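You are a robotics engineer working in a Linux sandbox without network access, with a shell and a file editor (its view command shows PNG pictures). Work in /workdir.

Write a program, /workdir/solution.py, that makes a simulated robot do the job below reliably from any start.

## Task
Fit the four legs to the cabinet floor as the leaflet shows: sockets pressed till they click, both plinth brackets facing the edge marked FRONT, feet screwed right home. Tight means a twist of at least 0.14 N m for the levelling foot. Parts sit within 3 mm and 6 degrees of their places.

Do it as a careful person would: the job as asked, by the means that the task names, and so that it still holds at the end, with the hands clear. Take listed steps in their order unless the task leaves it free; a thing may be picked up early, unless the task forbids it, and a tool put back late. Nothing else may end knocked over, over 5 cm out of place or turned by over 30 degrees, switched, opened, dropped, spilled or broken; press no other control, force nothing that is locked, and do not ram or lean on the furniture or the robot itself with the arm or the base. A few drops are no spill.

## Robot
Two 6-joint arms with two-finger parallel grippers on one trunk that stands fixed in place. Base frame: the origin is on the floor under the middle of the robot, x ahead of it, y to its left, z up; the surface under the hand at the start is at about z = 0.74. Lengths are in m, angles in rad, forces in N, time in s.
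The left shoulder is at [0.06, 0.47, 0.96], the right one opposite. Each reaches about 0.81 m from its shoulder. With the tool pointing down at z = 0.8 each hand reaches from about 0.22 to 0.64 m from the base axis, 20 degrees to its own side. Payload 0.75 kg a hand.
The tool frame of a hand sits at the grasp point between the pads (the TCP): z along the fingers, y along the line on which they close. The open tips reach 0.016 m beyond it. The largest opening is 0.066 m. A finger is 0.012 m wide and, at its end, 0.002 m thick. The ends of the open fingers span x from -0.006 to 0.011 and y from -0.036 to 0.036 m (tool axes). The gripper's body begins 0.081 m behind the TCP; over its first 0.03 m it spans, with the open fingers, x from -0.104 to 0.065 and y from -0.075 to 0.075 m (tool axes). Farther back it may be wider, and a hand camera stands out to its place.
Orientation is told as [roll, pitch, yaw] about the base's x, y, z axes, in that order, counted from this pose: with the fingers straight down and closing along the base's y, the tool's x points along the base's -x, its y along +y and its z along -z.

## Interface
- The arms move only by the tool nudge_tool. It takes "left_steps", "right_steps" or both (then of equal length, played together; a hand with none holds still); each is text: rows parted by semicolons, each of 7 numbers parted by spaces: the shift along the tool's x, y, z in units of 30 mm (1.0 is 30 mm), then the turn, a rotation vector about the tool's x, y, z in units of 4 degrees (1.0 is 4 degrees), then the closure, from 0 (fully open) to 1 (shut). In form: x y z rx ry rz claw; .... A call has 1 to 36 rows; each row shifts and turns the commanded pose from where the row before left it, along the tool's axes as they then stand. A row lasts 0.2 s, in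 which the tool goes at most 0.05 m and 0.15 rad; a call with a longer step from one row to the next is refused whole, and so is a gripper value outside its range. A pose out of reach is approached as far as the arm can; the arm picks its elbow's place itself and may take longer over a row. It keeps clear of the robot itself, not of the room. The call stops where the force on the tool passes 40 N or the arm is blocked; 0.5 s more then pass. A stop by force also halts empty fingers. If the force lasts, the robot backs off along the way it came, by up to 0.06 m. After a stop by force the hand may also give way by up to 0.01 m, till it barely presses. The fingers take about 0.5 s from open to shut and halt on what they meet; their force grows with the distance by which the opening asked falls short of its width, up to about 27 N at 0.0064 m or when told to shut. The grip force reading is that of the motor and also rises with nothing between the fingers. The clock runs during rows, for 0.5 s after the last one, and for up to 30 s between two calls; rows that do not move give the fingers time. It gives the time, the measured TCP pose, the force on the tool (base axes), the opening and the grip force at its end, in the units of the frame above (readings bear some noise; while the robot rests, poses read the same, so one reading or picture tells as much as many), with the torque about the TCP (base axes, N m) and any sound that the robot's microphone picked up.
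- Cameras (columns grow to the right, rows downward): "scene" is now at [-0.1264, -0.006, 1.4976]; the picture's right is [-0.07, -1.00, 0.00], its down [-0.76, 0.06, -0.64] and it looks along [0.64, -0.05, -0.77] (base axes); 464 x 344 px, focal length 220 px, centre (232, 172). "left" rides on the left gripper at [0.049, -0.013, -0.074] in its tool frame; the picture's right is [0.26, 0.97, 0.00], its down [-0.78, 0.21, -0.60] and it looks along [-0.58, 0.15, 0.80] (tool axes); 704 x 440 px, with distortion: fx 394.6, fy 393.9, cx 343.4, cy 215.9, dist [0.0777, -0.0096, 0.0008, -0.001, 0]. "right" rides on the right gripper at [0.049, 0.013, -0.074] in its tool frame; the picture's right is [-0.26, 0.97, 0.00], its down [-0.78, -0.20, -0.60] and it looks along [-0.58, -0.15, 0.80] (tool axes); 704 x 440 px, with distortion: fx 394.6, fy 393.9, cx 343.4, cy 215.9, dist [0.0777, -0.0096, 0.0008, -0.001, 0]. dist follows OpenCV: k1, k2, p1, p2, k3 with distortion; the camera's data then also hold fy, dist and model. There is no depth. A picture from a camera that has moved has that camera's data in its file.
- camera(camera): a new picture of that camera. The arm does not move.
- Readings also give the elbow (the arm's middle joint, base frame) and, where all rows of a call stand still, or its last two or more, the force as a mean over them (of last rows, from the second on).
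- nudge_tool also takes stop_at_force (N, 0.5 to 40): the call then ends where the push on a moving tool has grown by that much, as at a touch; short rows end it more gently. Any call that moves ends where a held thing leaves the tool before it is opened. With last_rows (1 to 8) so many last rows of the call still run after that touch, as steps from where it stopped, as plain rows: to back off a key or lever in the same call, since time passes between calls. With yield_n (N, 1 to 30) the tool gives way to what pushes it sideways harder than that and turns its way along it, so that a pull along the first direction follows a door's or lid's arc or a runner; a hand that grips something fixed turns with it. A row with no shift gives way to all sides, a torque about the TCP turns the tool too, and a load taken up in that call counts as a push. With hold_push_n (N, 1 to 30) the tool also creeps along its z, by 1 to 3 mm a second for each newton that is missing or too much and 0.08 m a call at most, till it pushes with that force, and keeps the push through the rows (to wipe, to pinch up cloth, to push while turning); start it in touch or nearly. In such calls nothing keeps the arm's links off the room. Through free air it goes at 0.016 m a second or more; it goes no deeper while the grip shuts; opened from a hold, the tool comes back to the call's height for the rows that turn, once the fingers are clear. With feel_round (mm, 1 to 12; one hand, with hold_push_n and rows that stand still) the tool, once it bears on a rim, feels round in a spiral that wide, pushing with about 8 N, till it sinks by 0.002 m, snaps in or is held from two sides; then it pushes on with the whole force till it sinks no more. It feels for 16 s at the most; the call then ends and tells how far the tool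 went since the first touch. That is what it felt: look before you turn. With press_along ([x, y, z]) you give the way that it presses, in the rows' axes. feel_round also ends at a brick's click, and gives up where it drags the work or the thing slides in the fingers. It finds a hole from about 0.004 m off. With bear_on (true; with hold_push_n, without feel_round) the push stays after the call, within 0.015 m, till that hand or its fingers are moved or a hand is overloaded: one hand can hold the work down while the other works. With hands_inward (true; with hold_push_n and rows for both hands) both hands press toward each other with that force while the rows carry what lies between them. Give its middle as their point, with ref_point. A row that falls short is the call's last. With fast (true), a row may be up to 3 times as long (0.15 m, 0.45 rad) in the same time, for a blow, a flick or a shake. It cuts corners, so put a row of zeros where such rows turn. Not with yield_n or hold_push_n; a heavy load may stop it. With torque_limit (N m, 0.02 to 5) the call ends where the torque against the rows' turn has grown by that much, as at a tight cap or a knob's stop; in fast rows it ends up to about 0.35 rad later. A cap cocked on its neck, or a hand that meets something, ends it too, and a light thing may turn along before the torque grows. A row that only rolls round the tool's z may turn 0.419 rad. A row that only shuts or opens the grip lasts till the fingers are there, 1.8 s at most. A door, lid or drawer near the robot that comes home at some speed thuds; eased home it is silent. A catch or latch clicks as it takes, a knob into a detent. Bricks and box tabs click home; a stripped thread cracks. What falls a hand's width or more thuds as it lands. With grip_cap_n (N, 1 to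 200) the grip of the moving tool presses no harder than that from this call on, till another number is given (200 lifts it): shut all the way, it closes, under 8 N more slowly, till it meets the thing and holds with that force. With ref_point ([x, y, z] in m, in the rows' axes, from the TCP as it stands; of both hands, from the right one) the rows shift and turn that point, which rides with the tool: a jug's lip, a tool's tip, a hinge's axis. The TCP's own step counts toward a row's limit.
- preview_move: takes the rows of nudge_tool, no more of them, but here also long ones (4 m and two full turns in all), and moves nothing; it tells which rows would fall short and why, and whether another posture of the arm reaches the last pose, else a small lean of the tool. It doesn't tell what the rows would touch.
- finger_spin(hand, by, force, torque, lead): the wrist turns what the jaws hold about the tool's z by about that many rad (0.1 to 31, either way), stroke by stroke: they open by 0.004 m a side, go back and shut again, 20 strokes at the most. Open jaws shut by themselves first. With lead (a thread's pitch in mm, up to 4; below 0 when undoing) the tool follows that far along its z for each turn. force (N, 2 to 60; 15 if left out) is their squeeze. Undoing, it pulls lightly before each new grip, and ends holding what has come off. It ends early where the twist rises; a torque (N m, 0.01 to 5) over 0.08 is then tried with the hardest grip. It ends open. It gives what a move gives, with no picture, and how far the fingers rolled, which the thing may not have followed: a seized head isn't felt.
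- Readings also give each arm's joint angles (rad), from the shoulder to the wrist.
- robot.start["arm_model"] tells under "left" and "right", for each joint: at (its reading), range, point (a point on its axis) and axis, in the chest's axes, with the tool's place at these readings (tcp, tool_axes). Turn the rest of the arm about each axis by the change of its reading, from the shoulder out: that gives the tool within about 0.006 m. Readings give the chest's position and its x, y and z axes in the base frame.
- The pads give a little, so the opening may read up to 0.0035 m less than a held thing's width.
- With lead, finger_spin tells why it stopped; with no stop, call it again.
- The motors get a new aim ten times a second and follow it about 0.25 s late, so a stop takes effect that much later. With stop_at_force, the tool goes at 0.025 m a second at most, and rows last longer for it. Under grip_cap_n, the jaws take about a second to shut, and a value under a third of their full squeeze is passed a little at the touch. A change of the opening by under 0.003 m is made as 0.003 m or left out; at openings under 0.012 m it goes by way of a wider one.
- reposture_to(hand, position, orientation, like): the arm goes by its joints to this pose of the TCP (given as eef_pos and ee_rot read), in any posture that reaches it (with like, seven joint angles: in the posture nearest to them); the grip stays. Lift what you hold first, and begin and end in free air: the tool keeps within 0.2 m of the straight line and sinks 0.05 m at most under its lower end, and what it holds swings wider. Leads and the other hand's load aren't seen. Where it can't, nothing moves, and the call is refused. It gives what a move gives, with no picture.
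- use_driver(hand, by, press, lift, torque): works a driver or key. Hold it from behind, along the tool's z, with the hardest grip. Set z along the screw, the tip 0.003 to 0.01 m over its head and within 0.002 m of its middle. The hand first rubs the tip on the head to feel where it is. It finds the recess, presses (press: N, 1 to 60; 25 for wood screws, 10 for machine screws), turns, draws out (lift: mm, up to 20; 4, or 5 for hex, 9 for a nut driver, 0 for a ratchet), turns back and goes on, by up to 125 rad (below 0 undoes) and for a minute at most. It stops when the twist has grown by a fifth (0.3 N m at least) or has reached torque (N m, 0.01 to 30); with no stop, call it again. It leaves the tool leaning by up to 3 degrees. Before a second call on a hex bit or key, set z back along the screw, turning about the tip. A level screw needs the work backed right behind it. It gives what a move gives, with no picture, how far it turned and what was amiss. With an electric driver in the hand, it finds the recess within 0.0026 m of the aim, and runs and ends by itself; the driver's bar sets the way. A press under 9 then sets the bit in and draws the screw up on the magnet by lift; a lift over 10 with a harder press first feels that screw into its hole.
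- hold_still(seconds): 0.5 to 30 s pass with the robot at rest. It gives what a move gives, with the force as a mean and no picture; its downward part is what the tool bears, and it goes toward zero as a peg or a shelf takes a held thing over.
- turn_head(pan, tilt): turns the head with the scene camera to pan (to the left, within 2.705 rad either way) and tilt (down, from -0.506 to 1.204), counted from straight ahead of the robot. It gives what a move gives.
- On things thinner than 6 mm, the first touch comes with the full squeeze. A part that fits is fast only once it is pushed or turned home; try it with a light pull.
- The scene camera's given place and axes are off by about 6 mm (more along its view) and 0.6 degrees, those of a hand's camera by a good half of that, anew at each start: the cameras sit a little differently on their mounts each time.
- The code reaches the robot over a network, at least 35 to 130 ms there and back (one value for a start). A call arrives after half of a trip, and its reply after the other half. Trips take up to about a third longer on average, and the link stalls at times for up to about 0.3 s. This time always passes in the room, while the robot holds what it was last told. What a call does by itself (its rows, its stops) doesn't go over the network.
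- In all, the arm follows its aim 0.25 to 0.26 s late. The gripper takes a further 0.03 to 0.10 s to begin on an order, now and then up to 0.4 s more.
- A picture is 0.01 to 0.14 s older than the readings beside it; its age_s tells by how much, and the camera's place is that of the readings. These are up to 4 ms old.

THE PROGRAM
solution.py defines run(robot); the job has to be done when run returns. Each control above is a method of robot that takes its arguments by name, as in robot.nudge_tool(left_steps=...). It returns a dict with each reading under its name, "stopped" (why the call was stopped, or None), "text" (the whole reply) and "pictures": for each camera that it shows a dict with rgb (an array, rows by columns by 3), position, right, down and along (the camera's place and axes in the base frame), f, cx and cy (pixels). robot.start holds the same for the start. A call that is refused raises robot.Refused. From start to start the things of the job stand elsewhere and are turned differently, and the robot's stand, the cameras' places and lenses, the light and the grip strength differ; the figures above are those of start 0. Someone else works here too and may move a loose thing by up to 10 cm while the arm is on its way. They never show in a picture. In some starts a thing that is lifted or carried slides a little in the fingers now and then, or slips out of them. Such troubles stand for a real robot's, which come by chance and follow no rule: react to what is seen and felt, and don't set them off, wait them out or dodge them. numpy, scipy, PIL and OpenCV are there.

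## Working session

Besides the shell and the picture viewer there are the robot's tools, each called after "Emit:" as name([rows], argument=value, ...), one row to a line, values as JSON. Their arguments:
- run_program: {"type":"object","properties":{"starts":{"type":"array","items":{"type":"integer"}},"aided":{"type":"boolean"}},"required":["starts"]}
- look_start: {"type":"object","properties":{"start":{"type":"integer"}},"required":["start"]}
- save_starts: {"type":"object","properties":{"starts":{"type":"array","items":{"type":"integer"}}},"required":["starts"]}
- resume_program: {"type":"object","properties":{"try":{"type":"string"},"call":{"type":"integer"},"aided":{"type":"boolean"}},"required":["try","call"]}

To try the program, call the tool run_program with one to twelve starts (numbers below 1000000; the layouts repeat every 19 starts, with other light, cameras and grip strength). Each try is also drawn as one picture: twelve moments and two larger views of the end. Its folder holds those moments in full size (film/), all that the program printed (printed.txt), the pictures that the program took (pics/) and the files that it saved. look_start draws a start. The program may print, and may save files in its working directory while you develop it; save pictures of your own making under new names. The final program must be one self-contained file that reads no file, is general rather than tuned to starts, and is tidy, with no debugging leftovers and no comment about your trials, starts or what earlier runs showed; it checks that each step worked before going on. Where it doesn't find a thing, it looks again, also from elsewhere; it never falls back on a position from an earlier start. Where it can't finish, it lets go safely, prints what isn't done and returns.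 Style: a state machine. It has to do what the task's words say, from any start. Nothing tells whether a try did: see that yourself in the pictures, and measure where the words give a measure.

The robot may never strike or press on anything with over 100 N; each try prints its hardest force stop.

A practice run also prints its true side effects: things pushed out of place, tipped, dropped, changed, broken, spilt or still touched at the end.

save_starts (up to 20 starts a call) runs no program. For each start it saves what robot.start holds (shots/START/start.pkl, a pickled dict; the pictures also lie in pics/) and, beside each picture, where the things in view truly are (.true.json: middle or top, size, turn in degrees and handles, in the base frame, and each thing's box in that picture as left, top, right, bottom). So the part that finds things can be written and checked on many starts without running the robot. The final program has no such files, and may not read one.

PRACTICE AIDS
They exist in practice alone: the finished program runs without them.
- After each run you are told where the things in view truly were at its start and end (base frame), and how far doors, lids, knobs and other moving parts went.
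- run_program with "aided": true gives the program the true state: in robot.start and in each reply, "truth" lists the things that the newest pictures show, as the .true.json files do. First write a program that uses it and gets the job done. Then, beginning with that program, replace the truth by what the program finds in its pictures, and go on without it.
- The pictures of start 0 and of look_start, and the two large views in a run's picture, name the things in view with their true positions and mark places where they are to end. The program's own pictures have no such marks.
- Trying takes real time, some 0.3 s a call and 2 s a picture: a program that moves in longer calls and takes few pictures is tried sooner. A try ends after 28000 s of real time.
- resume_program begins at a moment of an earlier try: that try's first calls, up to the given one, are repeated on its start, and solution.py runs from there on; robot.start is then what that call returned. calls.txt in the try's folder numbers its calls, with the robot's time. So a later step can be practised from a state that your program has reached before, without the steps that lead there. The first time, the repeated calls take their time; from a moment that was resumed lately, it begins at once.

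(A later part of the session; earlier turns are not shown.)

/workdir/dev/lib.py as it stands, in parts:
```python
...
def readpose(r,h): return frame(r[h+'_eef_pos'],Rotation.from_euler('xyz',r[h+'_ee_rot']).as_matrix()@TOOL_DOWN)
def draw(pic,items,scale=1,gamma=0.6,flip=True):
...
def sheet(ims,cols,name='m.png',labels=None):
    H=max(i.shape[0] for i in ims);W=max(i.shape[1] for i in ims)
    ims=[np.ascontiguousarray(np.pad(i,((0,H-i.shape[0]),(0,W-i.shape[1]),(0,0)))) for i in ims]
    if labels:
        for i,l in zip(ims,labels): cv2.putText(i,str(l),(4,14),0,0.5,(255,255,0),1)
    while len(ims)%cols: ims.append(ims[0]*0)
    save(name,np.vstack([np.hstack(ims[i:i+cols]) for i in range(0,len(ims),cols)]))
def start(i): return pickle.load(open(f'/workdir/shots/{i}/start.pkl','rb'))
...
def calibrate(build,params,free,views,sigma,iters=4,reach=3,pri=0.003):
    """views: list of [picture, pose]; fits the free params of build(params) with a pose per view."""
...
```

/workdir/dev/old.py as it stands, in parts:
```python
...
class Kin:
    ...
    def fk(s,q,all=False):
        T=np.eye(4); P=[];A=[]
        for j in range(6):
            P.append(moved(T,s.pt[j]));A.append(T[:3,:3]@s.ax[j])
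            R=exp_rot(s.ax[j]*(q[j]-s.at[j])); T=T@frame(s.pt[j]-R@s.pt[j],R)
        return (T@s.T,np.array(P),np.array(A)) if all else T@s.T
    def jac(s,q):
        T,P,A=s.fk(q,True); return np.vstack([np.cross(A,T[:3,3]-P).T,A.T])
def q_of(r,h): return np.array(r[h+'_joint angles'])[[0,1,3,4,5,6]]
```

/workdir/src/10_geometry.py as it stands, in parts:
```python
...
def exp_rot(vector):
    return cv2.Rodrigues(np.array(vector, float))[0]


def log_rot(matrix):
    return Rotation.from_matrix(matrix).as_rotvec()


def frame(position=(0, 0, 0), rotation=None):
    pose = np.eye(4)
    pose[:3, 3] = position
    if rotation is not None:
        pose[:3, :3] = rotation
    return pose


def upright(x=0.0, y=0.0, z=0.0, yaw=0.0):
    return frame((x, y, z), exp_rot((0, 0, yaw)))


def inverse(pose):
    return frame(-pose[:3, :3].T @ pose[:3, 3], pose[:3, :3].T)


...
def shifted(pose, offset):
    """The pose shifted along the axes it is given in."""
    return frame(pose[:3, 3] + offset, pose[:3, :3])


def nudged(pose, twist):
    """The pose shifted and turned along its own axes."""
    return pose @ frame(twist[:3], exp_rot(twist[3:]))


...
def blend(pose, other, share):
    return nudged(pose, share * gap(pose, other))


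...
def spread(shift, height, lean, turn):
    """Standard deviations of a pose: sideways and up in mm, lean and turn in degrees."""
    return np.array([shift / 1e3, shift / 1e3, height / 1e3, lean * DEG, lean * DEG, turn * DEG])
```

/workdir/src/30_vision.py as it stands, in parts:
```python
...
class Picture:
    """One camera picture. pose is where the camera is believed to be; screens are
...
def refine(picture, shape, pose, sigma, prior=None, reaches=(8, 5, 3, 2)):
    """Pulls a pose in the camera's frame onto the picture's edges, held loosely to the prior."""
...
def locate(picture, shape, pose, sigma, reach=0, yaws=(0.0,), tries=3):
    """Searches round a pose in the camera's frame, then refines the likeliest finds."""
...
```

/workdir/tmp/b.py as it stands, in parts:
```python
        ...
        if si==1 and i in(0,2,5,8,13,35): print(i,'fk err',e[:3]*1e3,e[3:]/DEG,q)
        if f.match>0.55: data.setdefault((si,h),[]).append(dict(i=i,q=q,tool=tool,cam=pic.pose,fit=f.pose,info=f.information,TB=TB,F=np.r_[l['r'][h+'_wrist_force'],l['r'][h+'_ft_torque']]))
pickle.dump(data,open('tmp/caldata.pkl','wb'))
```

```bash
cd /workdir; cat > tmp/c.py <<'EOF'
import sys; sys.path.insert(0,'dev')
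from old import *
data=pickle.load(open('tmp/caldata.pkl','rb'))
def model(k,d,x,opt):
    q=d['q']; T,P,A=k.fk(q,True)
    lever=lambda j,p: np.cross(p-P[j],[0,0,-1])@A[j]
    g=np.array([0,lever(1,(P[2]+P[4])/2),lever(2,P[4]),lever(3,T[:3,3]),lever(4,T[:3,3]),0])
    J=k.jac(q); tau=J.T@d['F']
    dq=x[:6]+g*x[12:18]*opt['sag']+x[18:24]*np.tanh(tau/np.array([.5,.5,.5,.1,.1,.05]))*opt['play']
    tool=d['tool']@inverse(T)@k.fk(q+dq)
    base=frame(x[24:27]*opt['base'],exp_rot(x[27:30]*opt['base']))
    base=frame(k.pt[1])@base@frame(-k.pt[1])
    return base@nudged(tool,x[6:12])@inverse(d['tool'])@d['cam']
pri=np.r_[[3*DEG]*6,[0.004]*3,[1*DEG]*3,[0.05]*6,[0.3*DEG]*6,[0.003]*3,[1*DEG]*3,[0.001,0.001,0.001,0.5*DEG]]
for opt in (dict(sag=0,play=0,base=0),dict(sag=1,play=0,base=0),dict(sag=1,play=1,base=0),dict(sag=1,play=1,base=1)):
  print(opt)
  for (si,h),D in data.items():
    k=Kin(start(si)['arm_model'][h])
    def errs(x): return [gap(d['fit'],inverse(model(k,d,x,opt))@d['TB']@upright(*x[30:34])) for d in D]
    W=[]
    for d in D:
        # express in the frame of the tool
        W.append(np.linalg.cholesky(np.linalg.inv(np.linalg.inv(d['info']+np.eye(6))+np.diag(spread(0.5,0.5,0.15,0.15)**2))).T)
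    def res(x): return np.r_[np.concatenate([w@e for w,e in zip(W,errs(x))]),x/pri]
    s=least_squares(res,np.zeros(34),loss='soft_l1',x_scale=pri,max_nfev=8); x=s.x
    E=[]
    for d in D:
        m=inverse(d['cam'])@d['tool']
        a=model(k,d,x,opt)@m; b=d['TB']@upright(*x[30:34])@inverse(d['fit'])@m
        E.append(np.r_[(b[:3,3]-a[:3,3])*1e3,log_rot(b[:3,:3]@a[:3,:3].T)/DEG])
    E=np.array(E)
    print(si,h,'med',np.median(np.abs(E),0).round(2),'p90',np.percentile(np.abs(E),90,axis=0).round(2))
    if opt['play'] and not opt['base']: print('     dq',(x[:6]/DEG).round(1),'mount',(x[6:9]*1e3).round(1),(x[9:12]/DEG).round(1),'sag',x[12:18].round(3),'play',(x[18:24]/DEG).round(2))
EOF
time python3 tmp/c.py
```

```text
{'sag': 0, 'play': 0, 'base': 0}
1 left med [1.2  2.04 0.46 0.92 0.17 0.11] p90 [2.86 5.57 1.93 1.17 0.47 0.22]
1 right med [0.67 0.52 0.81 0.14 0.09 0.06] p90 [1.71 2.59 1.85 0.28 0.23 0.27]
5 left med [0.7  0.95 0.48 0.12 0.15 0.12] p90 [1.56 1.83 1.4  0.48 0.52 0.4 ]
5 right med [0.71 0.54 0.86 0.2  0.17 0.11] p90 [2.99 1.85 2.79 0.38 0.32 0.33]
10 left med [0.41 1.41 0.63 0.54 0.07 0.1 ] p90 [0.97 2.97 1.86 0.69 0.15 0.12]
10 right med [1.95 2.41 0.28 0.05 0.21 0.71] p90 [5.64 4.59 2.02 0.28 0.3  0.79]
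{'sag': 1, 'play': 0, 'base': 0}
1 left med [1.12 1.51 0.47 0.7  0.13 0.11] p90 [2.69 5.01 2.11 0.95 0.46 0.21]
1 right med [0.64 0.31 0.44 0.09 0.13 0.07] p90 [1.57 1.19 1.19 0.18 0.28 0.26]
5 left med [0.85 0.47 0.51 0.12 0.11 0.16] p90 [1.97 1.2  1.25 0.3  0.32 0.27]
5 right med [0.92 1.05 1.02 0.15 0.17 0.15] p90 [2.89 2.5  2.92 0.35 0.34 0.44]
10 left med [0.41 1.48 0.64 0.55 0.06 0.09] p90 [0.98 3.04 1.84 0.7  0.14 0.12]
10 right med [1.38 2.49 0.42 0.07 0.09 0.87] p90 [5.16 4.7  1.6  0.31 0.38 0.96]
{'sag': 1, 'play': 1, 'base': 0}
1 left med [1.16 1.54 0.5  0.7  0.13 0.1 ] p90 [2.63 4.93 2.1  0.95 0.45 0.21]
     dq [-0.4 -1.1  0.5  2.8 -0.5  1.3] mount [ 1.1  0.3 -0.2] [ 0.2  0.  -0.1] sag [ 0.    -0.003  0.002  0.     0.001 -0.   ] play [-0.01  0.    0.02 -0.01 -0.    0.01]
1 right med [0.75 0.31 0.47 0.08 0.12 0.06] p90 [1.53 1.07 1.23 0.17 0.28 0.24]
     dq [ 0.1  1.1 -0.3 -0.8  0.2 -2.6] mount [-4.1  0.5  0.9] [ 0.3  0.2 -0.3] sag [-0.    -0.014 -0.002 -0.001 -0.003  0.   ] play [ 0.01 -0.01  0.02  0.01  0.01  0.02]
5 left med [1.17 1.27 0.59 0.24 0.11 0.32] p90 [1.67 2.32 1.54 0.68 0.25 0.64]
     dq [-1.5 -0.5  0.3  4.5 -0.3  0.1] mount [-0.9  2.4 -0.5] [-0.2  0.3 -0. ] sag [-0.     0.012  0.02   0.003  0.008  0.   ] play [-0.05 -0.02  0.09  0.02 -0.06  0.09]
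5 right med [0.68 0.49 0.95 0.17 0.16 0.09] p90 [3.1  1.7  2.78 0.34 0.3  0.33]
     dq [ 1.2  1.3 -0.7 -3.2  0.2 -0.3] mount [-1.8  1.3  0.7] [ 0.2 -0.2 -0. ] sag [-0.     0.    -0.002 -0.001 -0.002  0.   ] play [ 0.01 -0.    0.02  0.01  0.04  0.  ]
10 left med [0.41 1.47 0.64 0.54 0.06 0.09] p90 [0.96 3.01 1.84 0.69 0.14 0.12]
     dq [-0.1 -0.5  0.   1.5 -0.4  0.1] mount [ 0.3  0.2 -0.1] [ 0.1  0.  -0. ] sag [-0.    -0.001 -0.     0.     0.    -0.   ] play [-0.01  0.    0.   -0.    0.    0.  ]
10 right med [1.88 2.48 0.32 0.07 0.2  0.67] p90 [5.59 4.44 1.65 0.24 0.29 0.76]
     dq [-1.3 -0.4 -0.3  3.2  2.9  3.6] mount [ 1.3  0.1 -0.9] [0.2 0.5 0.4] sag [-0.     0.003  0.001  0.     0.    -0.   ] play [-0.02 -0.01  0.02 -0.01  0.01  0.01]
{'sag': 1, 'play': 1, 'base': 1}
1 left med [0.98 1.4  0.52 0.55 0.15 0.11] p90 [2.67 4.74 2.01 0.8  0.46 0.22]
1 right med [0.67 0.29 0.49 0.11 0.1  0.05] p90 [1.09 1.11 1.3  0.24 0.26 0.24]
5 left med [1.07 0.84 0.42 0.1  0.12 0.11] p90 [1.86 1.82 1.32 0.32 0.3  0.27]
5 right med [0.48 0.41 0.77 0.11 0.11 0.12] p90 [2.58 1.5  2.91 0.28 0.33 0.34]
10 left med [0.38 1.42 0.79 0.52 0.08 0.09] p90 [0.95 2.84 1.72 0.67 0.17 0.12]
10 right med [1.75 2.43 0.32 0.11 0.25 0.57] p90 [5.23 4.27 1.47 0.28 0.29 0.62]
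real	1m27.292s
user	1m25.856s
sys	0m0.085s
```

```bash
cd /workdir; python3 - <<'EOF'
s=open('tmp/c.py').read()
s=s.replace("s=least_squares(res,np.zeros(34),loss='soft_l1',x_scale=pri,max_nfev=8); x=s.x","""x=np.zeros(34); r0=res(x); Jm=np.stack([(res(x+1e-6*e)-r0)/1e-6 for e in np.eye(34)],1)
    for it in range(12):
        r=res(x); n=len(D)*6
        w=np.ones(len(r))
        if it>1: w[:n]=np.repeat(1/(1+(r[:n].reshape(-1,6)**2).mean(1)/2),6)
        x=x-np.linalg.solve(Jm.T@(Jm*w[:,None]),Jm.T@(w*r))""")
s+="""    if opt['base'] and si==5 and h=='left':
        for d,e in zip(D,E): print(d['i'],e.round(2))
"""
open('tmp/c.py','w').write(s)
EOF
time python3 tmp/c.py
```

```text
{'sag': 0, 'play': 0, 'base': 0}
1 left med [0.31 0.39 0.39 0.12 0.12 0.1 ] p90 [1.46 2.17 1.23 0.42 0.53 0.28]
1 right med [0.25 0.39 0.43 0.05 0.12 0.05] p90 [1.29 0.84 1.31 0.14 0.24 0.26]
5 left med [0.4  0.4  0.63 0.08 0.11 0.16] p90 [1.35 1.21 1.13 0.34 0.31 0.27]
5 right med [0.39 0.37 0.54 0.08 0.1  0.08] p90 [2.14 2.03 2.43 0.34 0.34 0.32]
10 left med [0.14 0.23 0.32 0.07 0.05 0.05] p90 [0.49 0.45 0.92 0.19 0.13 0.08]
10 right med [0.14 0.24 0.38 0.05 0.06 0.05] p90 [0.86 0.72 1.69 0.21 0.18 0.1 ]
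{'sag': 1, 'play': 0, 'base': 0}
1 left med [0.35 0.36 0.33 0.1  0.1  0.1 ] p90 [1.53 1.96 1.55 0.46 0.5  0.26]
1 right med [0.3  0.35 0.4  0.05 0.1  0.05] p90 [1.26 0.87 1.1  0.15 0.25 0.26]
5 left med [0.34 0.38 0.56 0.09 0.07 0.16] p90 [1.4  1.1  1.27 0.33 0.26 0.27]
5 right med [0.4  0.44 0.51 0.09 0.08 0.08] p90 [2.08 2.08 2.09 0.31 0.34 0.33]
10 left med [0.13 0.23 0.31 0.08 0.06 0.05] p90 [0.45 0.48 0.83 0.19 0.13 0.08]
10 right med [0.1  0.26 0.26 0.06 0.06 0.05] p90 [0.94 0.83 1.44 0.22 0.24 0.09]
{'sag': 1, 'play': 1, 'base': 0}
1 left med [0.37 0.36 0.47 0.09 0.08 0.09] p90 [1.47 1.92 1.6  0.43 0.49 0.28]
     dq [-0.9 -0.6 -0.1  3.1 -1.3  1.1] mount [ 5.5 -1.6 -3.4] [ 0.3  0.2 -0.1] sag [ 0.    -0.002  0.03   0.012  0.074  0.   ] play [ 0.    0.05 -0.    0.01  0.01 -0.05]
1 right med [0.3  0.32 0.32 0.06 0.1  0.05] p90 [1.05 0.77 1.12 0.15 0.24 0.21]
     dq [ 0.1  0.5 -0.1 -0.8  0.1 -2.8] mount [-3.8 -0.5  3. ] [ 0.3  0.2 -0.3] sag [ 0.    -0.009  0.017 -0.037  0.023  0.   ] play [-0.02 -0.01  0.04  0.02  0.01  0.09]
5 left med [0.43 0.33 0.55 0.1  0.08 0.1 ] p90 [1.27 1.08 1.16 0.37 0.25 0.26]
     dq [-1.8 -0.2 -0.2  5.  -0.4 -0.5] mount [-0.6  1.8 -0.8] [-0.4  0.1  0.1] sag [ 0.    -0.002  0.041  0.007  0.037  0.   ] play [-0.    0.    0.04  0.02 -0.    0.11]
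5 right med [0.49 0.45 0.51 0.08 0.07 0.08] p90 [2.09 1.91 1.97 0.3  0.33 0.31]
     dq [ 1.1  0.7 -0.3 -3.2  0.1 -0.7] mount [-2.2  0.8  4.4] [ 0.1 -0.2 -0.1] sag [ 0.    -0.006  0.017 -0.035  0.021  0.   ] play [ 0.   -0.02  0.02 -0.02  0.04  0.05]
10 left med [0.14 0.21 0.3  0.07 0.05 0.04] p90 [0.42 0.51 0.78 0.18 0.13 0.07]
     dq [-0.3 -0.2  0.1  1.7 -1.3 -0. ] mount [ 1.9 -1.  -2.9] [0.3 0.1 0. ] sag [ 0.    -0.004  0.01   0.022  0.025  0.   ] play [ 0.01  0.01  0.01 -0.01 -0.    0.01]
10 right med [0.13 0.3  0.26 0.06 0.06 0.05] p90 [0.92 0.84 1.45 0.22 0.24 0.09]
     dq [-1.7  0.5 -0.4  3.1  2.5  3. ] mount [ 5.1 -0.5 -5. ] [0.  0.2 0.3] sag [ 0.    -0.014  0.009  0.014  0.007  0.   ] play [-0.02  0.    0.01  0.   -0.   -0.  ]
{'sag': 1, 'play': 1, 'base': 1}
1 left med [0.19 0.23 0.36 0.06 0.07 0.07] p90 [0.98 2.21 2.06 0.36 0.49 0.22]
1 right med [0.3  0.22 0.36 0.04 0.07 0.04] p90 [0.8  0.49 1.03 0.15 0.21 0.2 ]
5 left med [0.29 0.4  0.47 0.09 0.08 0.1 ] p90 [1.04 1.02 1.15 0.38 0.21 0.26]
0 [ 0.29  0.51  0.65  0.01  0.08 -0.06]
2 [ 0.06 -0.44  2.64 -0.46 -0.26  0.14]
3 [-0.54 -0.49  0.98  0.01  0.11 -0.08]
4 [ 0.62 -0.13  0.01 -0.1   0.    0.07]
5 [-0.13  1.07  0.19 -0.18 -0.08  0.05]
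6 [-2.24 -2.75  0.31  1.18 -0.65  0.34]
7 [-0.12 -0.35 -0.5  -0.1   0.01  0.17]
8 [-0.53  0.47  0.06  0.1   0.05  0.11]
9 [-1.33  0.97  0.48  0.22  0.57 -0.22]
10 [ 1.65 -0.67  0.64  0.75  0.15 -0.02]
11 [0.65 0.79 0.   0.   0.07 0.28]
12 [ 0.08 -0.12 -0.27 -0.02  0.05 -0.26]
13 [-0.21 -0.49  1.18 -0.01  0.02  0.14]
14 [ 0.75 -1.9  -1.7   0.03 -0.17  0.14]
15 [-0.7  -0.53 -0.19 -0.01 -0.08  0.09]
16 [ 0.43 -0.09  0.54 -0.02  0.15 -0.16]
17 [-0.05  0.03 -0.56  0.05 -0.09 -0.27]
18 [-0.06  0.42 -1.12  0.11 -0.08  0.08]
19 [ 0.32  0.38 -0.46 -0.22 -0.11 -0.13]
20 [-0.4   0.17  0.07  0.3   0.05 -0.07]
21 [ 0.3   0.26 -0.55 -0.16 -0.09  0.07]
22 [-0.15  0.02 -0.2   0.1  -0.04  0.  ]
23 [ 0.08 -0.01 -0.04 -0.02 -0.03  0.01]
24 [ 0.08  0.    0.14  0.   -0.04 -0.02]
25 [-0.27 -0.31 -0.72 -0.09 -0.01 -0.12]
30 [-0.15  0.31  0.3  -0.01  0.09  0.05]
5 right med [0.42 0.43 0.3  0.06 0.06 0.11] p90 [1.71 1.76 2.14 0.29 0.35 0.33]
10 left med [0.13 0.2  0.28 0.04 0.03 0.03] p90 [0.28 0.59 0.47 0.17 0.12 0.05]
10 right med [0.15 0.25 0.28 0.06 0.05 0.04] p90 [0.79 0.72 1.33 0.16 0.26 0.09]
real	0m18.300s
user	0m18.118s
sys	0m0.091s
```

```bash
cd /workdir; cat > solution.py <<'EOF'
import sys; sys.path.insert(0,'/workdir/dev')
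from old import *
def row(a,b,claw=0):
    g=gap(a,b); return ' '.join('%.6f'%v for v in [*(g[:3]/0.03),*(g[3:]/DEG/4),claw])
def run(robot):
    h='left'; k=Kin(robot.start['arm_model'][h]); log=[]
    def ik(T,q):
        for i in range(20):
            C=k.fk(q); e=np.r_[T[:3,3]-C[:3,3],log_rot(T[:3,:3]@C[:3,:3].T)]
            q=q+np.linalg.solve(k.jac(q),e)*(0.5 if i<5 else 1)
        return q
    def rec(tag,r,qc):
        q=ik(readpose(r,h),q_of(r,h)); tau=k.jac(q).T@np.r_[r[h+'_wrist_force'],r[h+'_ft_torque']]
        log.append((tag,r['time_s'],qc.copy(),q,tau))
    for p in ([0.36,0.14,0.84],[0.53,0.14,0.84]):
        T=frame(p,TOOL_DOWN); q0=ik(T,q_of(robot.start,h))
        r=robot.reposture_to(hand=h,position=p,orientation=[0,0,0]); rec('repost',r,q0)
        for i in range(3): r=robot.hold_still(seconds=1); rec('hold',r,q0)
        for i in range(3): r=robot.nudge_tool(left_steps=row(T,T)); rec('zero',r,q0)
        for c in (0.5,1,0): r=robot.nudge_tool(left_steps=row(T,T,c)); rec('claw',r,q0)
        qc=q0.copy()
        for j in range(6):
            for d in (0.02,0.01,0,-0.01,-0.02,-0.03,0):
                qn=q0.copy(); qn[j]+=d
                r=robot.nudge_tool(left_steps=row(k.fk(qc),k.fk(qn))); qc=qn; rec('j%d'%j,r,qc)
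    pickle.dump(log,open('log.pkl','wb'))
EOF
```

```text
(no output)
```

Emit:
run_program(starts=[1])

```text
start 1: the program ran to its end; ended at 89 s after 104 calls; force stops 0; side effects: none; picture: runs/008_start1/film.png
truly, at the start (base frame, m): cabinet floor middle [0.549, 0.004, 0.749], turned -100.0 degrees; leg tube middle [0.469, -0.301, 0.788], turned -86.0 degrees; leg tube middle [0.543, -0.296, 0.788], turned -86.0 degrees; leg tube middle [0.618, -0.291, 0.788], turned -86.0 degrees; leg tube middle [0.693, -0.286, 0.788], turned -86.0 degrees; plinth bracket middle [0.669, 0.277, 0.748], turned -74.0 degrees; plinth bracket middle [0.694, 0.387, 0.748], turned -105.0 degrees; leg socket middle [0.454, 0.256, 0.76], turned -88.0 degrees; levelling foot middle [0.474, -0.385, 0.767], turned -86.0 degrees; leg socket middle [0.403, 0.38, 0.76], turned -98.0 degrees; levelling foot middle [0.549, -0.38, 0.767], turned -86.0 degrees; leg socket middle [0.567, 0.277, 0.76], turned -96.0 degrees; levelling foot middle [0.624, -0.375, 0.767], turned -86.0 degrees; leg socket middle [0.549, 0.399, 0.76], turned -107.0 degrees; levelling foot middle [0.699, -0.37, 0.767], turned -86.0 degrees; leg rack middle [0.584, -0.336, 0.754], turned -86.0 degrees
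truly, at the end (base frame, m): cabinet floor middle [0.549, 0.004, 0.749], turned -100.0 degrees; leg tube middle [0.469, -0.301, 0.788], turned -86.0 degrees; leg tube middle [0.543, -0.296, 0.788], turned -86.0 degrees; leg tube middle [0.618, -0.291, 0.788], turned -86.0 degrees; leg tube middle [0.693, -0.286, 0.788], turned -86.0 degrees; plinth bracket middle [0.669, 0.277, 0.748], turned -74.0 degrees; plinth bracket middle [0.694, 0.387, 0.748], turned -105.0 degrees; leg socket middle [0.454, 0.256, 0.76], turned -88.0 degrees; levelling foot middle [0.474, -0.385, 0.767], turned -86.0 degrees; leg socket middle [0.403, 0.38, 0.76], turned -98.0 degrees; levelling foot middle [0.549, -0.38, 0.767], turned -86.0 degrees; leg socket middle [0.567, 0.277, 0.76], turned -96.0 degrees; levelling foot middle [0.624, -0.375, 0.767], turned -86.0 degrees; leg socket middle [0.549, 0.399, 0.76], turned -107.0 degrees; levelling foot middle [0.699, -0.37, 0.767], turned -86.0 degrees; leg rack middle [0.584, -0.336, 0.754], turned -86.0 degrees
```

```bash
cd /workdir; python3 - <<'EOF'
import pickle,numpy as np
np.set_printoptions(precision=1,suppress=True,linewidth=170)
L=pickle.load(open('runs/008_start1/log.pkl','rb'))
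for i,(tag,t,qc,q,tau) in enumerate(L):
    if i<31 or i in range(52,62): print('%-6s %5.1f'%(tag,t),'cmd',((qc-L[0 if i<52 else 52][2])*1e3),'err',(qc-q)*1e3,'tau',np.array2string(tau,precision=2))
E=np.array([l[2]-l[3] for l in L]);T=np.array([l[4] for l in L])
print('kp',[round(-np.polyfit(E[:,j],T[:,j],1)[0],1) for j in range(6)],[round(np.std(T[:,j]-np.polyval(np.polyfit(E[:,j],T[:,j],1),E[:,j])),2) for j in range(6)])
for b in (10,62):
  for j in range(6): print(j,E[b+7*j:b+7*j+7,j]*1e3)
EOF
```

```text
repost   1.2 cmd [0. 0. 0. 0. 0. 0.] err [ 3.  -5.4 -0.8  3.6 -4.5  3.1] tau [-0.04 -0.62 -0.59 -0.05 -0.15 -0.04]
hold     2.8 cmd [0. 0. 0. 0. 0. 0.] err [ 2.7 -6.9 -3.3  3.6 -0.6  0.8] tau [-0.07 -0.14 -0.18 -0.05 -0.04  0.  ]
hold     4.3 cmd [0. 0. 0. 0. 0. 0.] err [ 2.9 -8.  -2.5  2.7 -2.3  1.5] tau [-0.32 -0.63 -0.42 -0.18 -0.02 -0.06]
hold     5.9 cmd [0. 0. 0. 0. 0. 0.] err [ 2.7 -7.8 -3.7  2.7 -1.3  1.3] tau [-0.23  0.04  0.2  -0.11  0.13 -0.01]
zero     6.7 cmd [0. 0. 0. 0. 0. 0.] err [ 2.2 -7.8 -4.1  3.4 -1.7  0.4] tau [-0.2  -0.02  0.17 -0.12  0.15 -0.04]
zero     7.4 cmd [0. 0. 0. 0. 0. 0.] err [ 2.1 -7.8 -4.5  3.4 -1.3  0.3] tau [ 0.3  -0.36 -0.07  0.03  0.08 -0.07]
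zero     8.2 cmd [0. 0. 0. 0. 0. 0.] err [ 2.  -7.6 -5.3  3.4 -0.7  0.2] tau [ 0.21 -0.56 -0.28 -0.02  0.07 -0.05]
claw     9.2 cmd [0. 0. 0. 0. 0. 0.] err [ 2.5 -8.3 -4.4  1.7 -2.2  1.7] tau [ 0.01 -0.27 -0.05  0.01  0.03 -0.  ]
claw    10.1 cmd [0. 0. 0. 0. 0. 0.] err [ 2.5 -8.1 -5.1  1.7 -1.7  1.7] tau [-0.09 -0.17 -0.03 -0.09  0.03 -0.03]
claw    11.3 cmd [0. 0. 0. 0. 0. 0.] err [ 2.4 -8.9 -5.   1.7 -1.   1.5] tau [-0.04  0.13  0.5   0.01  0.25  0.01]
j0      12.1 cmd [20.  0.  0.  0.  0.  0.] err [ 4.1 -9.1 -5.1  3.3 -2.3  1.4] tau [-0.03 -0.57 -0.39 -0.02 -0.05 -0.01]
j0      12.8 cmd [10.  0.  0.  0.  0.  0.] err [-5.4 -9.6 -5.8  1.6 -2.4  1.8] tau [ 0.39 -0.53 -0.11  0.09  0.1  -0.03]
j0      13.6 cmd [0. 0. 0. 0. 0. 0.] err [ 0.3 -9.5 -5.5 -4.2 -1.8  5.6] tau [ 0.39 -0.13 -0.13  0.16 -0.01  0.01]
j0      14.4 cmd [-10.   0.   0.   0.   0.   0.] err [-6.5 -9.5 -5.   1.6 -3.2  4.7] tau [ 0.02 -0.12 -0.62  0.02 -0.36 -0.03]
j0      15.1 cmd [-20.   0.   0.   0.   0.   0.] err [ -4.3 -10.5  -4.1   0.6  -6.6   4.5] tau [-0.45 -0.53 -0.2  -0.1   0.04  0.05]
j0      15.9 cmd [-30.   0.   0.   0.   0.   0.] err [-6.  -9.6 -7.3  1.9  4.8  4. ] tau [ 0.02 -0.32 -0.35 -0.05 -0.06 -0.03]
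j0      16.7 cmd [0. 0. 0. 0. 0. 0.] err [  5.1 -10.3  -7.3   1.7   2.6   2.2] tau [-0.   -0.39 -0.08 -0.03  0.09 -0.02]
j1      17.5 cmd [ 0. 20.  0.  0.  0.  0.] err [ 5.5 -2.2 -9.   0.3  5.7  1.5] tau [ 0.27 -0.09 -0.25  0.11 -0.14 -0.  ]
j1      18.3 cmd [ 0. 10.  0.  0.  0.  0.] err [  4.7 -14.6  -7.8   0.6  -2.4   1.7] tau [-0.12 -0.16 -0.15 -0.07 -0.   -0.01]
j1      19.1 cmd [0. 0. 0. 0. 0. 0.] err [  4.3 -23.9  -7.    1.3  -5.9  -0.1] tau [-0.09  0.54  0.36 -0.08  0.06 -0.03]
j1      19.9 cmd [  0. -10.   0.   0.   0.   0.] err [  4.4 -32.5  -6.9   2.4  -1.1  -1.7] tau [-0.18  0.41 -0.19 -0.09 -0.31 -0.03]
j1      20.7 cmd [  0. -20.   0.   0.   0.   0.] err [  3.7 -32.3  -5.9   2.   -4.6  -2.3] tau [-0.16  0.52  0.06 -0.04 -0.2   0.02]
j1      21.4 cmd [  0. -30.   0.   0.   0.   0.] err [  3.9 -31.9  -5.4   1.7  -7.6   0.1] tau [ 0.18  0.03 -0.22  0.11 -0.2   0.06]
j1      22.2 cmd [0. 0. 0. 0. 0. 0.] err [ 3.9 -4.8 -5.9  0.7 -7.7  0.7] tau [0.   0.24 0.8  0.03 0.42 0.01]
j2      23.0 cmd [ 0.  0. 20.  0.  0.  0.] err [ 3.9 -6.8  2.3  1.7 -5.3  0.2] tau [-0.15 -0.67 -0.54 -0.1  -0.05 -0.05]
j2      23.8 cmd [ 0.  0. 10.  0.  0.  0.] err [ 4.  -8.4 -7.6  0.2  0.5 -0. ] tau [ 0.06 -0.07  0.19 -0.04  0.2  -0.05]
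j2      24.5 cmd [0. 0. 0. 0. 0. 0.] err [  4.7  -8.2 -11.5  -0.4  -3.6   1.1] tau [ 0.24  0.09  0.84  0.04  0.52 -0.03]
j2      25.3 cmd [  0.   0. -10.   0.   0.   0.] err [  3.1 -10.2 -12.2   4.7  -5.4  -7.3] tau [ 0.05  0.4   1.36  0.04  0.78 -0.01]
j2      26.1 cmd [  0.   0. -20.   0.   0.   0.] err [  3.1 -10.9 -11.5   3.8  -4.1  -5.9] tau [0.27 0.39 0.71 0.09 0.34 0.02]
j2      26.8 cmd [  0.   0. -30.   0.   0.   0.] err [  3.6 -10.3 -15.5   2.6  -2.2  -3.7] tau [-0.07  0.13  0.59 -0.06  0.36  0.01]
j2      27.6 cmd [0. 0. 0. 0. 0. 0.] err [  3.4 -10.1  -0.5   3.2  -5.8  -3.2] tau [ 0.04 -0.62 -0.92  0.07 -0.37  0.05]
repost  45.8 cmd [0. 0. 0. 0. 0. 0.] err [ -3.  -10.7 -15.9  -0.3  -1.3  -4.7] tau [-0.34  0.15  1.3  -0.1   1.29  0.03]
hold    47.4 cmd [0. 0. 0. 0. 0. 0.] err [ -3.2 -10.4 -15.9   0.9  -0.1  -5.2] tau [-0.29  0.45  1.23 -0.05  1.05  0.01]
hold    49.0 cmd [0. 0. 0. 0. 0. 0.] err [ -3.3 -11.2 -14.4   0.9  -0.8  -5.2] tau [-0.32  0.69  1.31 -0.08  0.99  0.05]
hold    50.5 cmd [0. 0. 0. 0. 0. 0.] err [ -3.1 -13.  -11.2   0.9  -2.2  -5.1] tau [0.4  0.74 1.47 0.18 1.15 0.04]
zero    51.3 cmd [0. 0. 0. 0. 0. 0.] err [ -3.1 -13.  -11.2   0.9  -2.2  -5.1] tau [-0.04  0.66  1.28  0.01  1.01  0.04]
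zero    52.0 cmd [0. 0. 0. 0. 0. 0.] err [ -3.  -13.5 -10.2   0.9  -2.7  -5. ] tau [-0.27  0.59  1.02 -0.07  0.74  0.05]
zero    52.8 cmd [0. 0. 0. 0. 0. 0.] err [ -2.9 -13.9  -9.3   0.9  -3.1  -4.9] tau [-0.03  0.43  1.    0.02  0.83  0.03]
claw    53.8 cmd [0. 0. 0. 0. 0. 0.] err [ -2.5 -15.   -7.3  -0.2  -5.7  -4.2] tau [0.18 0.79 1.5  0.1  1.15 0.05]
claw    54.7 cmd [0. 0. 0. 0. 0. 0.] err [ -2.6 -12.7 -16.4  -0.    8.3  -4.5] tau [0.25 0.25 0.51 0.09 0.39 0.04]
claw    55.9 cmd [0. 0. 0. 0. 0. 0.] err [ -2.2 -14.6  -8.8  -0.2  -4.6  -4. ] tau [-0.25  1.31  1.92 -0.06  1.32 -0.01]
kp [np.float64(3.0), np.float64(8.7), np.float64(30.1), np.float64(10.8), np.float64(45.1), np.float64(4.6)] [np.float64(0.24), np.float64(0.49), np.float64(0.74), np.float64(0.08), np.float64(0.52), np.float64(0.03)]
0 [ 4.1 -5.4  0.3 -6.5 -4.3 -6.   5.1]
1 [ -2.2 -14.6 -23.9 -32.5 -32.3 -31.9  -4.8]
2 [  2.3  -7.6 -11.5 -12.2 -11.5 -15.5  -0.5]
3 [ 3.1 -3.5 -0.2 -3.4 -0.1 -2.6  8.4]
4 [  1.8  -6.5 -12.9  -8.4  -6.4  -0.9  -1.1]
5 [  4.8  -5.2  -5.7 -13.9  -4.4  -6.3   9. ]
0 [ 5.4 -5.  -6.4 -4.7 -5.3 -6.   2.7]
1 [-10.3 -24.9 -34.7 -41.9 -42.7 -45.5 -11.7]
2 [-10.6 -19.3 -16.   -4.  -15.9  -5.9   0.3]
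3 [ 6.  -5.  -0.8 -4.5 -1.9 -2.1  4. ]
4 [ 7.7  0.4  6.4  5.  -6.4  2.4 -3.9]
5 [ 1.8 -2.3 -7.1 -2.9 -6.3 -7.1  7.2]
```

```bash
cd /workdir; cat > solution.py <<'EOF'
import sys; sys.path.insert(0,'/workdir/dev')
from old import *
def row(a,b,claw=1,n=1):
    out=[];c=a
    for i in range(n):
        d=blend(a,b,(i+1)/n); g=gap(c,d); c=d
        out.append(' '.join('%.6f'%v for v in [*(g[:3]/0.03),*(g[3:]/DEG/4),claw]))
    return ';'.join(out+['0 0 0 0 0 0 %g'%claw]*3)
def run(robot):
    h='left'; k=Kin(robot.start['arm_model'][h]); log=[]
    def ik(T,q):
        for i in range(20):
            C=k.fk(q); e=np.r_[T[:3,3]-C[:3,3],log_rot(T[:3,:3]@C[:3,:3].T)]
            q=q+np.linalg.solve(k.jac(q),e)*(0.5 if i<5 else 1)
        return q
    def rec(tag,r,qc):
        q=ik(readpose(r,h),q_of(r,h)); F=np.r_[r[h+'_wrist_force'],r[h+'_ft_torque']]; tau=k.jac(q).T@F
        log.append((tag,r['time_s'],qc.copy(),q,tau,F,readpose(r,h),r['stopped']))
    robot.nudge_tool(left_steps='0 0 0 0 0 0 1')
    for p in ([0.36,0.14,0.79],[0.52,0.12,0.80]):
        T=frame(p,TOOL_DOWN); q0=ik(T,q_of(robot.start,h))
        r=robot.reposture_to(hand=h,position=np.add(p,[0,0,0.05]).tolist(),orientation=[0,0,0])
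        C=shifted(T,[0,0,0.05])
        zc=-0.035
        for d in [(0,0,0),(0,0,-0.02),(0,0,-0.03),(0,0,zc-0.01),(0,0,zc-0.02),(0,0,zc-0.03),(0,0,zc-0.045),(0.01,0,zc-0.045),(-0.01,0,zc-0.045),(0,0.012,zc-0.045),(0,-0.012,zc-0.045),(0,0,zc-0.06),(0,0,zc-0.03),(0,0,zc-0.01),(0,0,0),(0,0,0.05)]:
            N=shifted(T,d)
            r=robot.nudge_tool(left_steps=row(C,N,1,4)); C=N; rec(str(d),r,ik(C,q0))
    pickle.dump(log,open('log.pkl','wb'))
EOF
```

```text
(no output)
```

Emit:
run_program(starts=[1], aided=true)

```text
start 1: the program ran to its end; ended at 66 s after 35 calls; force stops 3, the hardest at 44 N; side effects: none; picture: runs/009_start1/film.png
truly, at the start (base frame, m): cabinet floor middle [0.549, 0.004, 0.749], turned -100.0 degrees; leg tube middle [0.469, -0.301, 0.788], turned -86.0 degrees; leg tube middle [0.543, -0.296, 0.788], turned -86.0 degrees; leg tube middle [0.618, -0.291, 0.788], turned -86.0 degrees; leg tube middle [0.693, -0.286, 0.788], turned -86.0 degrees; plinth bracket middle [0.669, 0.277, 0.748], turned -74.0 degrees; plinth bracket middle [0.694, 0.387, 0.748], turned -105.0 degrees; leg socket middle [0.454, 0.256, 0.76], turned -88.0 degrees; levelling foot middle [0.474, -0.385, 0.767], turned -86.0 degrees; leg socket middle [0.403, 0.38, 0.76], turned -98.0 degrees; levelling foot middle [0.549, -0.38, 0.767], turned -86.0 degrees; leg socket middle [0.567, 0.277, 0.76], turned -96.0 degrees; levelling foot middle [0.624, -0.375, 0.767], turned -86.0 degrees; leg socket middle [0.549, 0.399, 0.76], turned -107.0 degrees; levelling foot middle [0.699, -0.37, 0.767], turned -86.0 degrees; leg rack middle [0.584, -0.336, 0.754], turned -86.0 degrees
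truly, at the end (base frame, m): cabinet floor middle [0.549, 0.004, 0.749], turned -100.0 degrees; leg tube middle [0.469, -0.301, 0.788], turned -86.0 degrees; leg tube middle [0.543, -0.296, 0.788], turned -86.0 degrees; leg tube middle [0.618, -0.291, 0.788], turned -86.0 degrees; leg tube middle [0.693, -0.286, 0.788], turned -86.0 degrees; plinth bracket middle [0.669, 0.277, 0.748], turned -74.0 degrees; plinth bracket middle [0.694, 0.387, 0.748], turned -105.0 degrees; leg socket middle [0.454, 0.256, 0.76], turned -88.0 degrees; levelling foot middle [0.474, -0.385, 0.767], turned -86.0 degrees; leg socket middle [0.403, 0.38, 0.76], turned -98.0 degrees; levelling foot middle [0.549, -0.38, 0.767], turned -86.0 degrees; leg socket middle [0.567, 0.277, 0.76], turned -96.0 degrees; levelling foot middle [0.624, -0.375, 0.767], turned -86.0 degrees; leg socket middle [0.549, 0.399, 0.76], turned -107.0 degrees; levelling foot middle [0.699, -0.37, 0.767], turned -86.0 degrees; leg rack middle [0.584, -0.336, 0.754], turned -86.0 degrees
```

```bash
cd /workdir; python3 - <<'EOF'
import pickle,numpy as np,glob
np.set_printoptions(precision=1,suppress=True,linewidth=190)
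L=pickle.load(open(sorted(glob.glob('runs/*/log.pkl'))[-1],'rb'))
for i,(tag,t,qc,q,tau,F,T,st) in enumerate(L):
    print(np.array(eval(tag))*1e3,T[:3,3]*1e3,'F',F[:3],'err',(qc-q)*1e3,'tau',tau[:5],(st or '')[:60])
E=np.array([l[2]-l[3] for l in L]);T=np.array([l[4] for l in L])
print('kp',[np.polyfit(E[:,j],T[:,j],1).round(2) for j in range(6)])
EOF
```

```text
[0. 0. 0.] [360.2 143.7 787.9] F [ 0.6 -0.5  0.9] err [ 6.1 -1.4 -6.4 -0.4  0.7  8.3] tau [-0.  -0.5 -0.5 -0.  -0.1] 
[  0.   0. -20.] [359.3 144.6 767.1] F [-0.2 -0.5  1.8] err [ 6.  -1.8 -9.5 -0.5  1.4  8.4] tau [ 0.2 -0.8 -0.5  0.1 -0. ] 
[  0.   0. -30.] [359.2 144.6 755.6] F [-0.1  0.   1. ] err [ 6.2 -5.6 -8.8 -1.6  3.8  7.3] tau [ 0.1 -0.4 -0.2 -0.1  0. ] 
[  0.   0. -45.] [359.6 144.7 753.9] F [-6.9  8.8 27.5] err [  6.7  24.6  -9.6  -0.5 -24.9   7. ] tau [-0.4 -9.6 -1.  -0.2  2.5] 
[  0.   0. -55.] [359.2 141.5 754. ] F [ 0.3 -1.1 -0.4] err [  1.9  47.1  -9.3  -3.  -39.8   8. ] tau [ 0.2 -0.1 -0.4  0.1 -0.3] stopped in row 5 (left hand): the force on the tool passed i
[  0.   0. -65.] [360.1 140.5 753.7] F [-3.9  3.2 14.9] err [  1.8  70.5 -12.9  -2.6 -52.5   6.6] tau [ 0.3 -5.5 -1.   0.1  1.1] 
[  0.   0. -80.] [360.2 139.7 753.7] F [-0.9  2.2  5.4] err [  1.9 107.1 -19.6  -6.4 -79.5   8.4] tau [-0.4 -1.9 -0.2 -0.1  0.5] stopped in row 6 (left hand): the force on the tool passed i
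[ 10.   0. -80.] [368.7 139.4 755.8] F [-2.   1.7  1.9] err [ -0.9 113.7 -26.6  -6.4 -76.3   8.4] tau [ 0.1 -0.4  0.6  0.1  0.5] 
[-10.   0. -80.] [358.5 143.3 753.6] F [ 5.4 -1.8  0.7] err [ 19.9 104.8 -12.4  -1.8 -77.4  12.2] tau [-1.2 -1.4 -2.2 -0.4 -1. ] 
[  0.  12. -80.] [358.3 143.3 753.6] F [ 0.8 -3.4  1.4] err [-12.7 102.3  -6.4 -11.4 -77.3   7.4] tau [ 0.8 -1.3 -1.6  0.3 -0.6] 
[  0. -12. -80.] [361.4 131.1 755.9] F [-1.1  1.5  1.3] err [  9.4 115.9 -31.6  -7.9 -73.3  14.7] tau [-0.  -0.2  0.4 -0.   0.3] 
[  0.   0. -95.] [362.3 130.3 753.4] F [-3.7  0.8 18.9] err [ -7.7 138.4 -17.9  -9.5 -82.    6.3] tau [ 1.  -7.7 -2.7  0.5  0.7] 
[  0.   0. -65.] [357.6 138.6 763.6] F [ 0.9 -3.2 -1.7] err [ -3.3  91.5 -10.5  -8.5 -80.1   7.5] tau [ 0.6  0.1 -0.9  0.3 -0.6] 
[  0.   0. -45.] [357.3 140.3 782.1] F [ 1.4 -2.1 -2.8] err [ -1.1  85.9  -5.4  -8.5 -83.8   9.3] tau [ 0.1  0.8 -0.4  0.1 -0.5] 
[0. 0. 0.] [355.1 142.3 824. ] F [-0.6  0.1 -2.5] err [ -2.2  73.9   4.5  -6.5 -90.3   8.4] tau [0.1 1.1 0.7 0.1 0. ] 
[ 0.  0. 50.] [355.  142.3 873.3] F [ 0.9  0.1 -2.1] err [ -1.8  61.1  23.4  -7.7 -97.6   9.7] tau [-0.3  0.8  0.3 -0.1 -0.2] 
[0. 0. 0.] [515.2 120.9 793.9] F [-0.6  1.   1.3] err [ -4.2  -4.6 -12.    1.   -1.8  -6.3] tau [-0.3 -0.5 -0.  -0.1  0.3] 
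[  0.   0. -20.] [515.1 121.4 771.8] F [-3.3  2.3  0.9] err [ -3.8 -13.3  -1.9   1.8  -8.8  -6.2] tau [0.1 0.3 0.9 0.  0.8] 
[  0.   0. -30.] [516.8 120.2 771.7] F [-6.5  4.6 11.7] err [ -3.2   1.8   2.2   0.5 -18.2  -3.3] tau [ 0.2 -5.1 -1.   0.   1.7] 
[  0.   0. -45.] [521.4 116.9 771.5] F [-5.6  5.7 21.1] err [ -3.3  22.7  11.6   1.6 -24.2  -3.7] tau [ -0.7 -10.6  -3.7  -0.2   1.7] 
[  0.   0. -55.] [522.9 115.7 771.3] F [-8.1  6.5 28.7] err [ -3.   44.8   1.2   0.5 -22.4  -5. ] tau [ -0.1 -14.4  -5.    0.1   2.3] 
[  0.   0. -65.] [522.7 111.8 772. ] F [ 2.1 -2.2  0.3] err [ -8.   59.6   8.4  -1.1 -38.2  -3.5] tau [ 0.2 -0.8 -1.   0.1 -0.6] stopped in row 4 (left hand): the force on the tool passed i
[  0.   0. -80.] [525.  110.1 771.6] F [-3.6  2.6  9.1] err [ -7.4  91.5  -5.5  -2.6 -39.9  -4.1] tau [ 0.1 -4.3 -1.3  0.1  1. ] 
[ 10.   0. -80.] [531.4 105.9 771.6] F [-8.1  4.1 10.2] err [-16.3  91.   -6.8  -4.1 -39.7  -7.7] tau [ 1.  -4.3 -0.6  0.4  1.8] 
[-10.   0. -80.] [523.8 112.5 771.5] F [ 7.2 -5.3  8.4] err [  5.3  86.4   6.   -2.9 -24.3   0.4] tau [-0.1 -6.6 -5.1  0.  -1.8] 
[  0.  12. -80.] [523.5 112.7 771.6] F [ 2.6 -4.1  7. ] err [-21.   92.2  -5.6  -6.6 -18.2  -8.5] tau [ 0.9 -5.  -3.5  0.4 -1.1] 
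[  0. -12. -80.] [530.3 106.9 771.5] F [-6.3  4.8  9.9] err [  9.8  94.8 -14.6  -1.7 -36.9   1.7] tau [ 0.1 -4.3 -0.7  0.1  1.6] 
[  0.   0. -95.] [530.8 106.4 771.6] F [-4.5  3.7 21.2] err [ -6.6 107.5  13.3  -2.  -54.7  -8.9] tau [ -0.1 -11.1  -4.4   0.1   1.3] 
[  0.   0. -65.] [524.7 112.1 771.4] F [ 5.2 -4.7  2.1] err [ -5.1  56.1  13.2  -2.4 -34.7  -6.1] tau [ 0.3 -2.6 -2.6  0.1 -1.4] 
[  0.   0. -45.] [519.5 116.3 779.2] F [ 2.2 -2.5 -1.5] err [ -5.1  36.9  10.   -1.6 -40.6  -6.7] tau [ 0.4  0.3 -0.5  0.2 -0.7] 
[0. 0. 0.] [516.5 118.2 821. ] F [-0.4 -0.4 -1.5] err [ -5.7  33.7   5.2  -1.2 -40.5  -5.5] tau [0.3 0.9 0.4 0.1 0. ] 
[ 0.  0. 50.] [516.8 117.9 871.5] F [ 0.2 -0.4 -1.2] err [ -5.8  18.5  36.2  -1.2 -56.3  -5.8] tau [ 0.1  0.6  0.2  0.1 -0.1] 
kp [array([-39.7,   0. ]), array([-12.6,  -2.2]), array([-21.7,  -1.2]), array([-20.8,   0. ]), array([6.3, 0.6]), array([-1.,  0.])]
```

```bash
cd /workdir; cat >> dev/old.py <<'EOF'
def fingers0(o=0.033,tx0=-0.006,tx1=0.006,tz=0.016,fx=-0.022,nx=0.02,ny=0.015,th=0.002,g=0.0):
    s=Shape('black')
    for w in (1,-1):
        y=w*(o+g)
        zb=-0.035
        s.hull([(x,y+w*d,tz) for x in (tx0,tx1) for d in (0,th)]+[(fx,y,zb),(nx,y,zb),(nx,y+w*ny,zb),(fx,y+w*ny,zb)])
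        s.line((tx0,y,tz),(tx1,y,tz),8)
        s.line((tx0,y,tz),(fx,y,zb),30)
        s.line((tx1,y+w*th,tz),(nx,y+w*ny,zb),30)
        s.line((tx1,y,tz),(tx1,y+w*th,tz),2)
    return s
EOF
cat > tmp/f.py <<'EOF'
import sys; sys.path.insert(0,'dev')
from old import *
P=dict(tx0=-0.006,tx1=0.006,tz=0.016,fx=-0.021,nx=0.02,ny=0.016,th=0.002)
views=[]
S=fingers0(**P)
res=[]
for i in range(19):
    st=start(i)
    for h in ('left','right'):
        pic=Picture(st['pictures'][h]); m=inverse(pic.pose)@readpose(st,h)
        f=locate(pic,S,m,spread(4,4,0.5,0.5),reach=24); views.append([pic,f.pose,m,h])
for rep in range(3):
    P=calibrate(fingers0,P,['tx0','tx1','fx','nx','ny','th'],views,spread(4,4,0.5,0.5),pri=0.002)
    S=fingers0(**P); E=[]
    for v in views:
        f=refine(v[0],S,v[1],spread(4,4,0.5,0.5),prior=v[2]); v[1]=f.pose; e=gap(v[2],f.pose); E.append(np.r_[e[:3]*1e3,e[3:]/DEG,f.match])
    E=np.array(E); print(E[::2].mean(0),E[1::2].mean(0),'\n',E.std(0),E[:,6].min())
sheet([draw(v[0],[(S,v[1])],1) for v in views[:4]],2)
EOF
python3 tmp/f.py
```

```text
rms 0.31 tx0=-6.04(0.56) tx1=6.15(0.55) fx=-20.12(0.57) nx=19.31(0.56) ny=17.68(0.41) th=1.26(0.09)
[ 2.2796 -0.9426 -0.3088 -0.3476  1.0087  0.0212  0.4771] [ 1.8898 -0.7116 -0.0568  0.4862  0.9562  0.004   0.4827] 
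 [2.4086 2.4699 1.9609 0.4918 0.2722 0.3665 0.0557] 0.34276042529581563
rms 0.32 tx0=-6.13(0.55) tx1=6.08(0.55) fx=-19.12(0.56) nx=18.74(0.56) ny=18.98(0.40) th=1.23(0.09)
[ 2.4456 -0.9294 -0.4646 -0.2401  0.9375  0.0265  0.4837] [ 1.9596 -0.7601  0.117   0.3819  0.8954 -0.0248  0.4847] 
 [2.466  2.5206 2.0423 0.3864 0.2375 0.3788 0.0548] 0.35998874306862977
rms 0.31 tx0=-6.52(0.55) tx1=6.01(0.55) fx=-17.84(0.56) nx=18.08(0.56) ny=20.60(0.41) th=1.25(0.09)
[ 2.6036 -0.9323 -0.6669 -0.0866  0.8406  0.0419  0.5035] [ 1.9982 -0.7448  0.2835  0.1543  0.7759 -0.064   0.5021] 
 [2.5173 2.6194 2.2094 0.3737 0.2173 0.4805 0.0678] 0.3514191496802667
```

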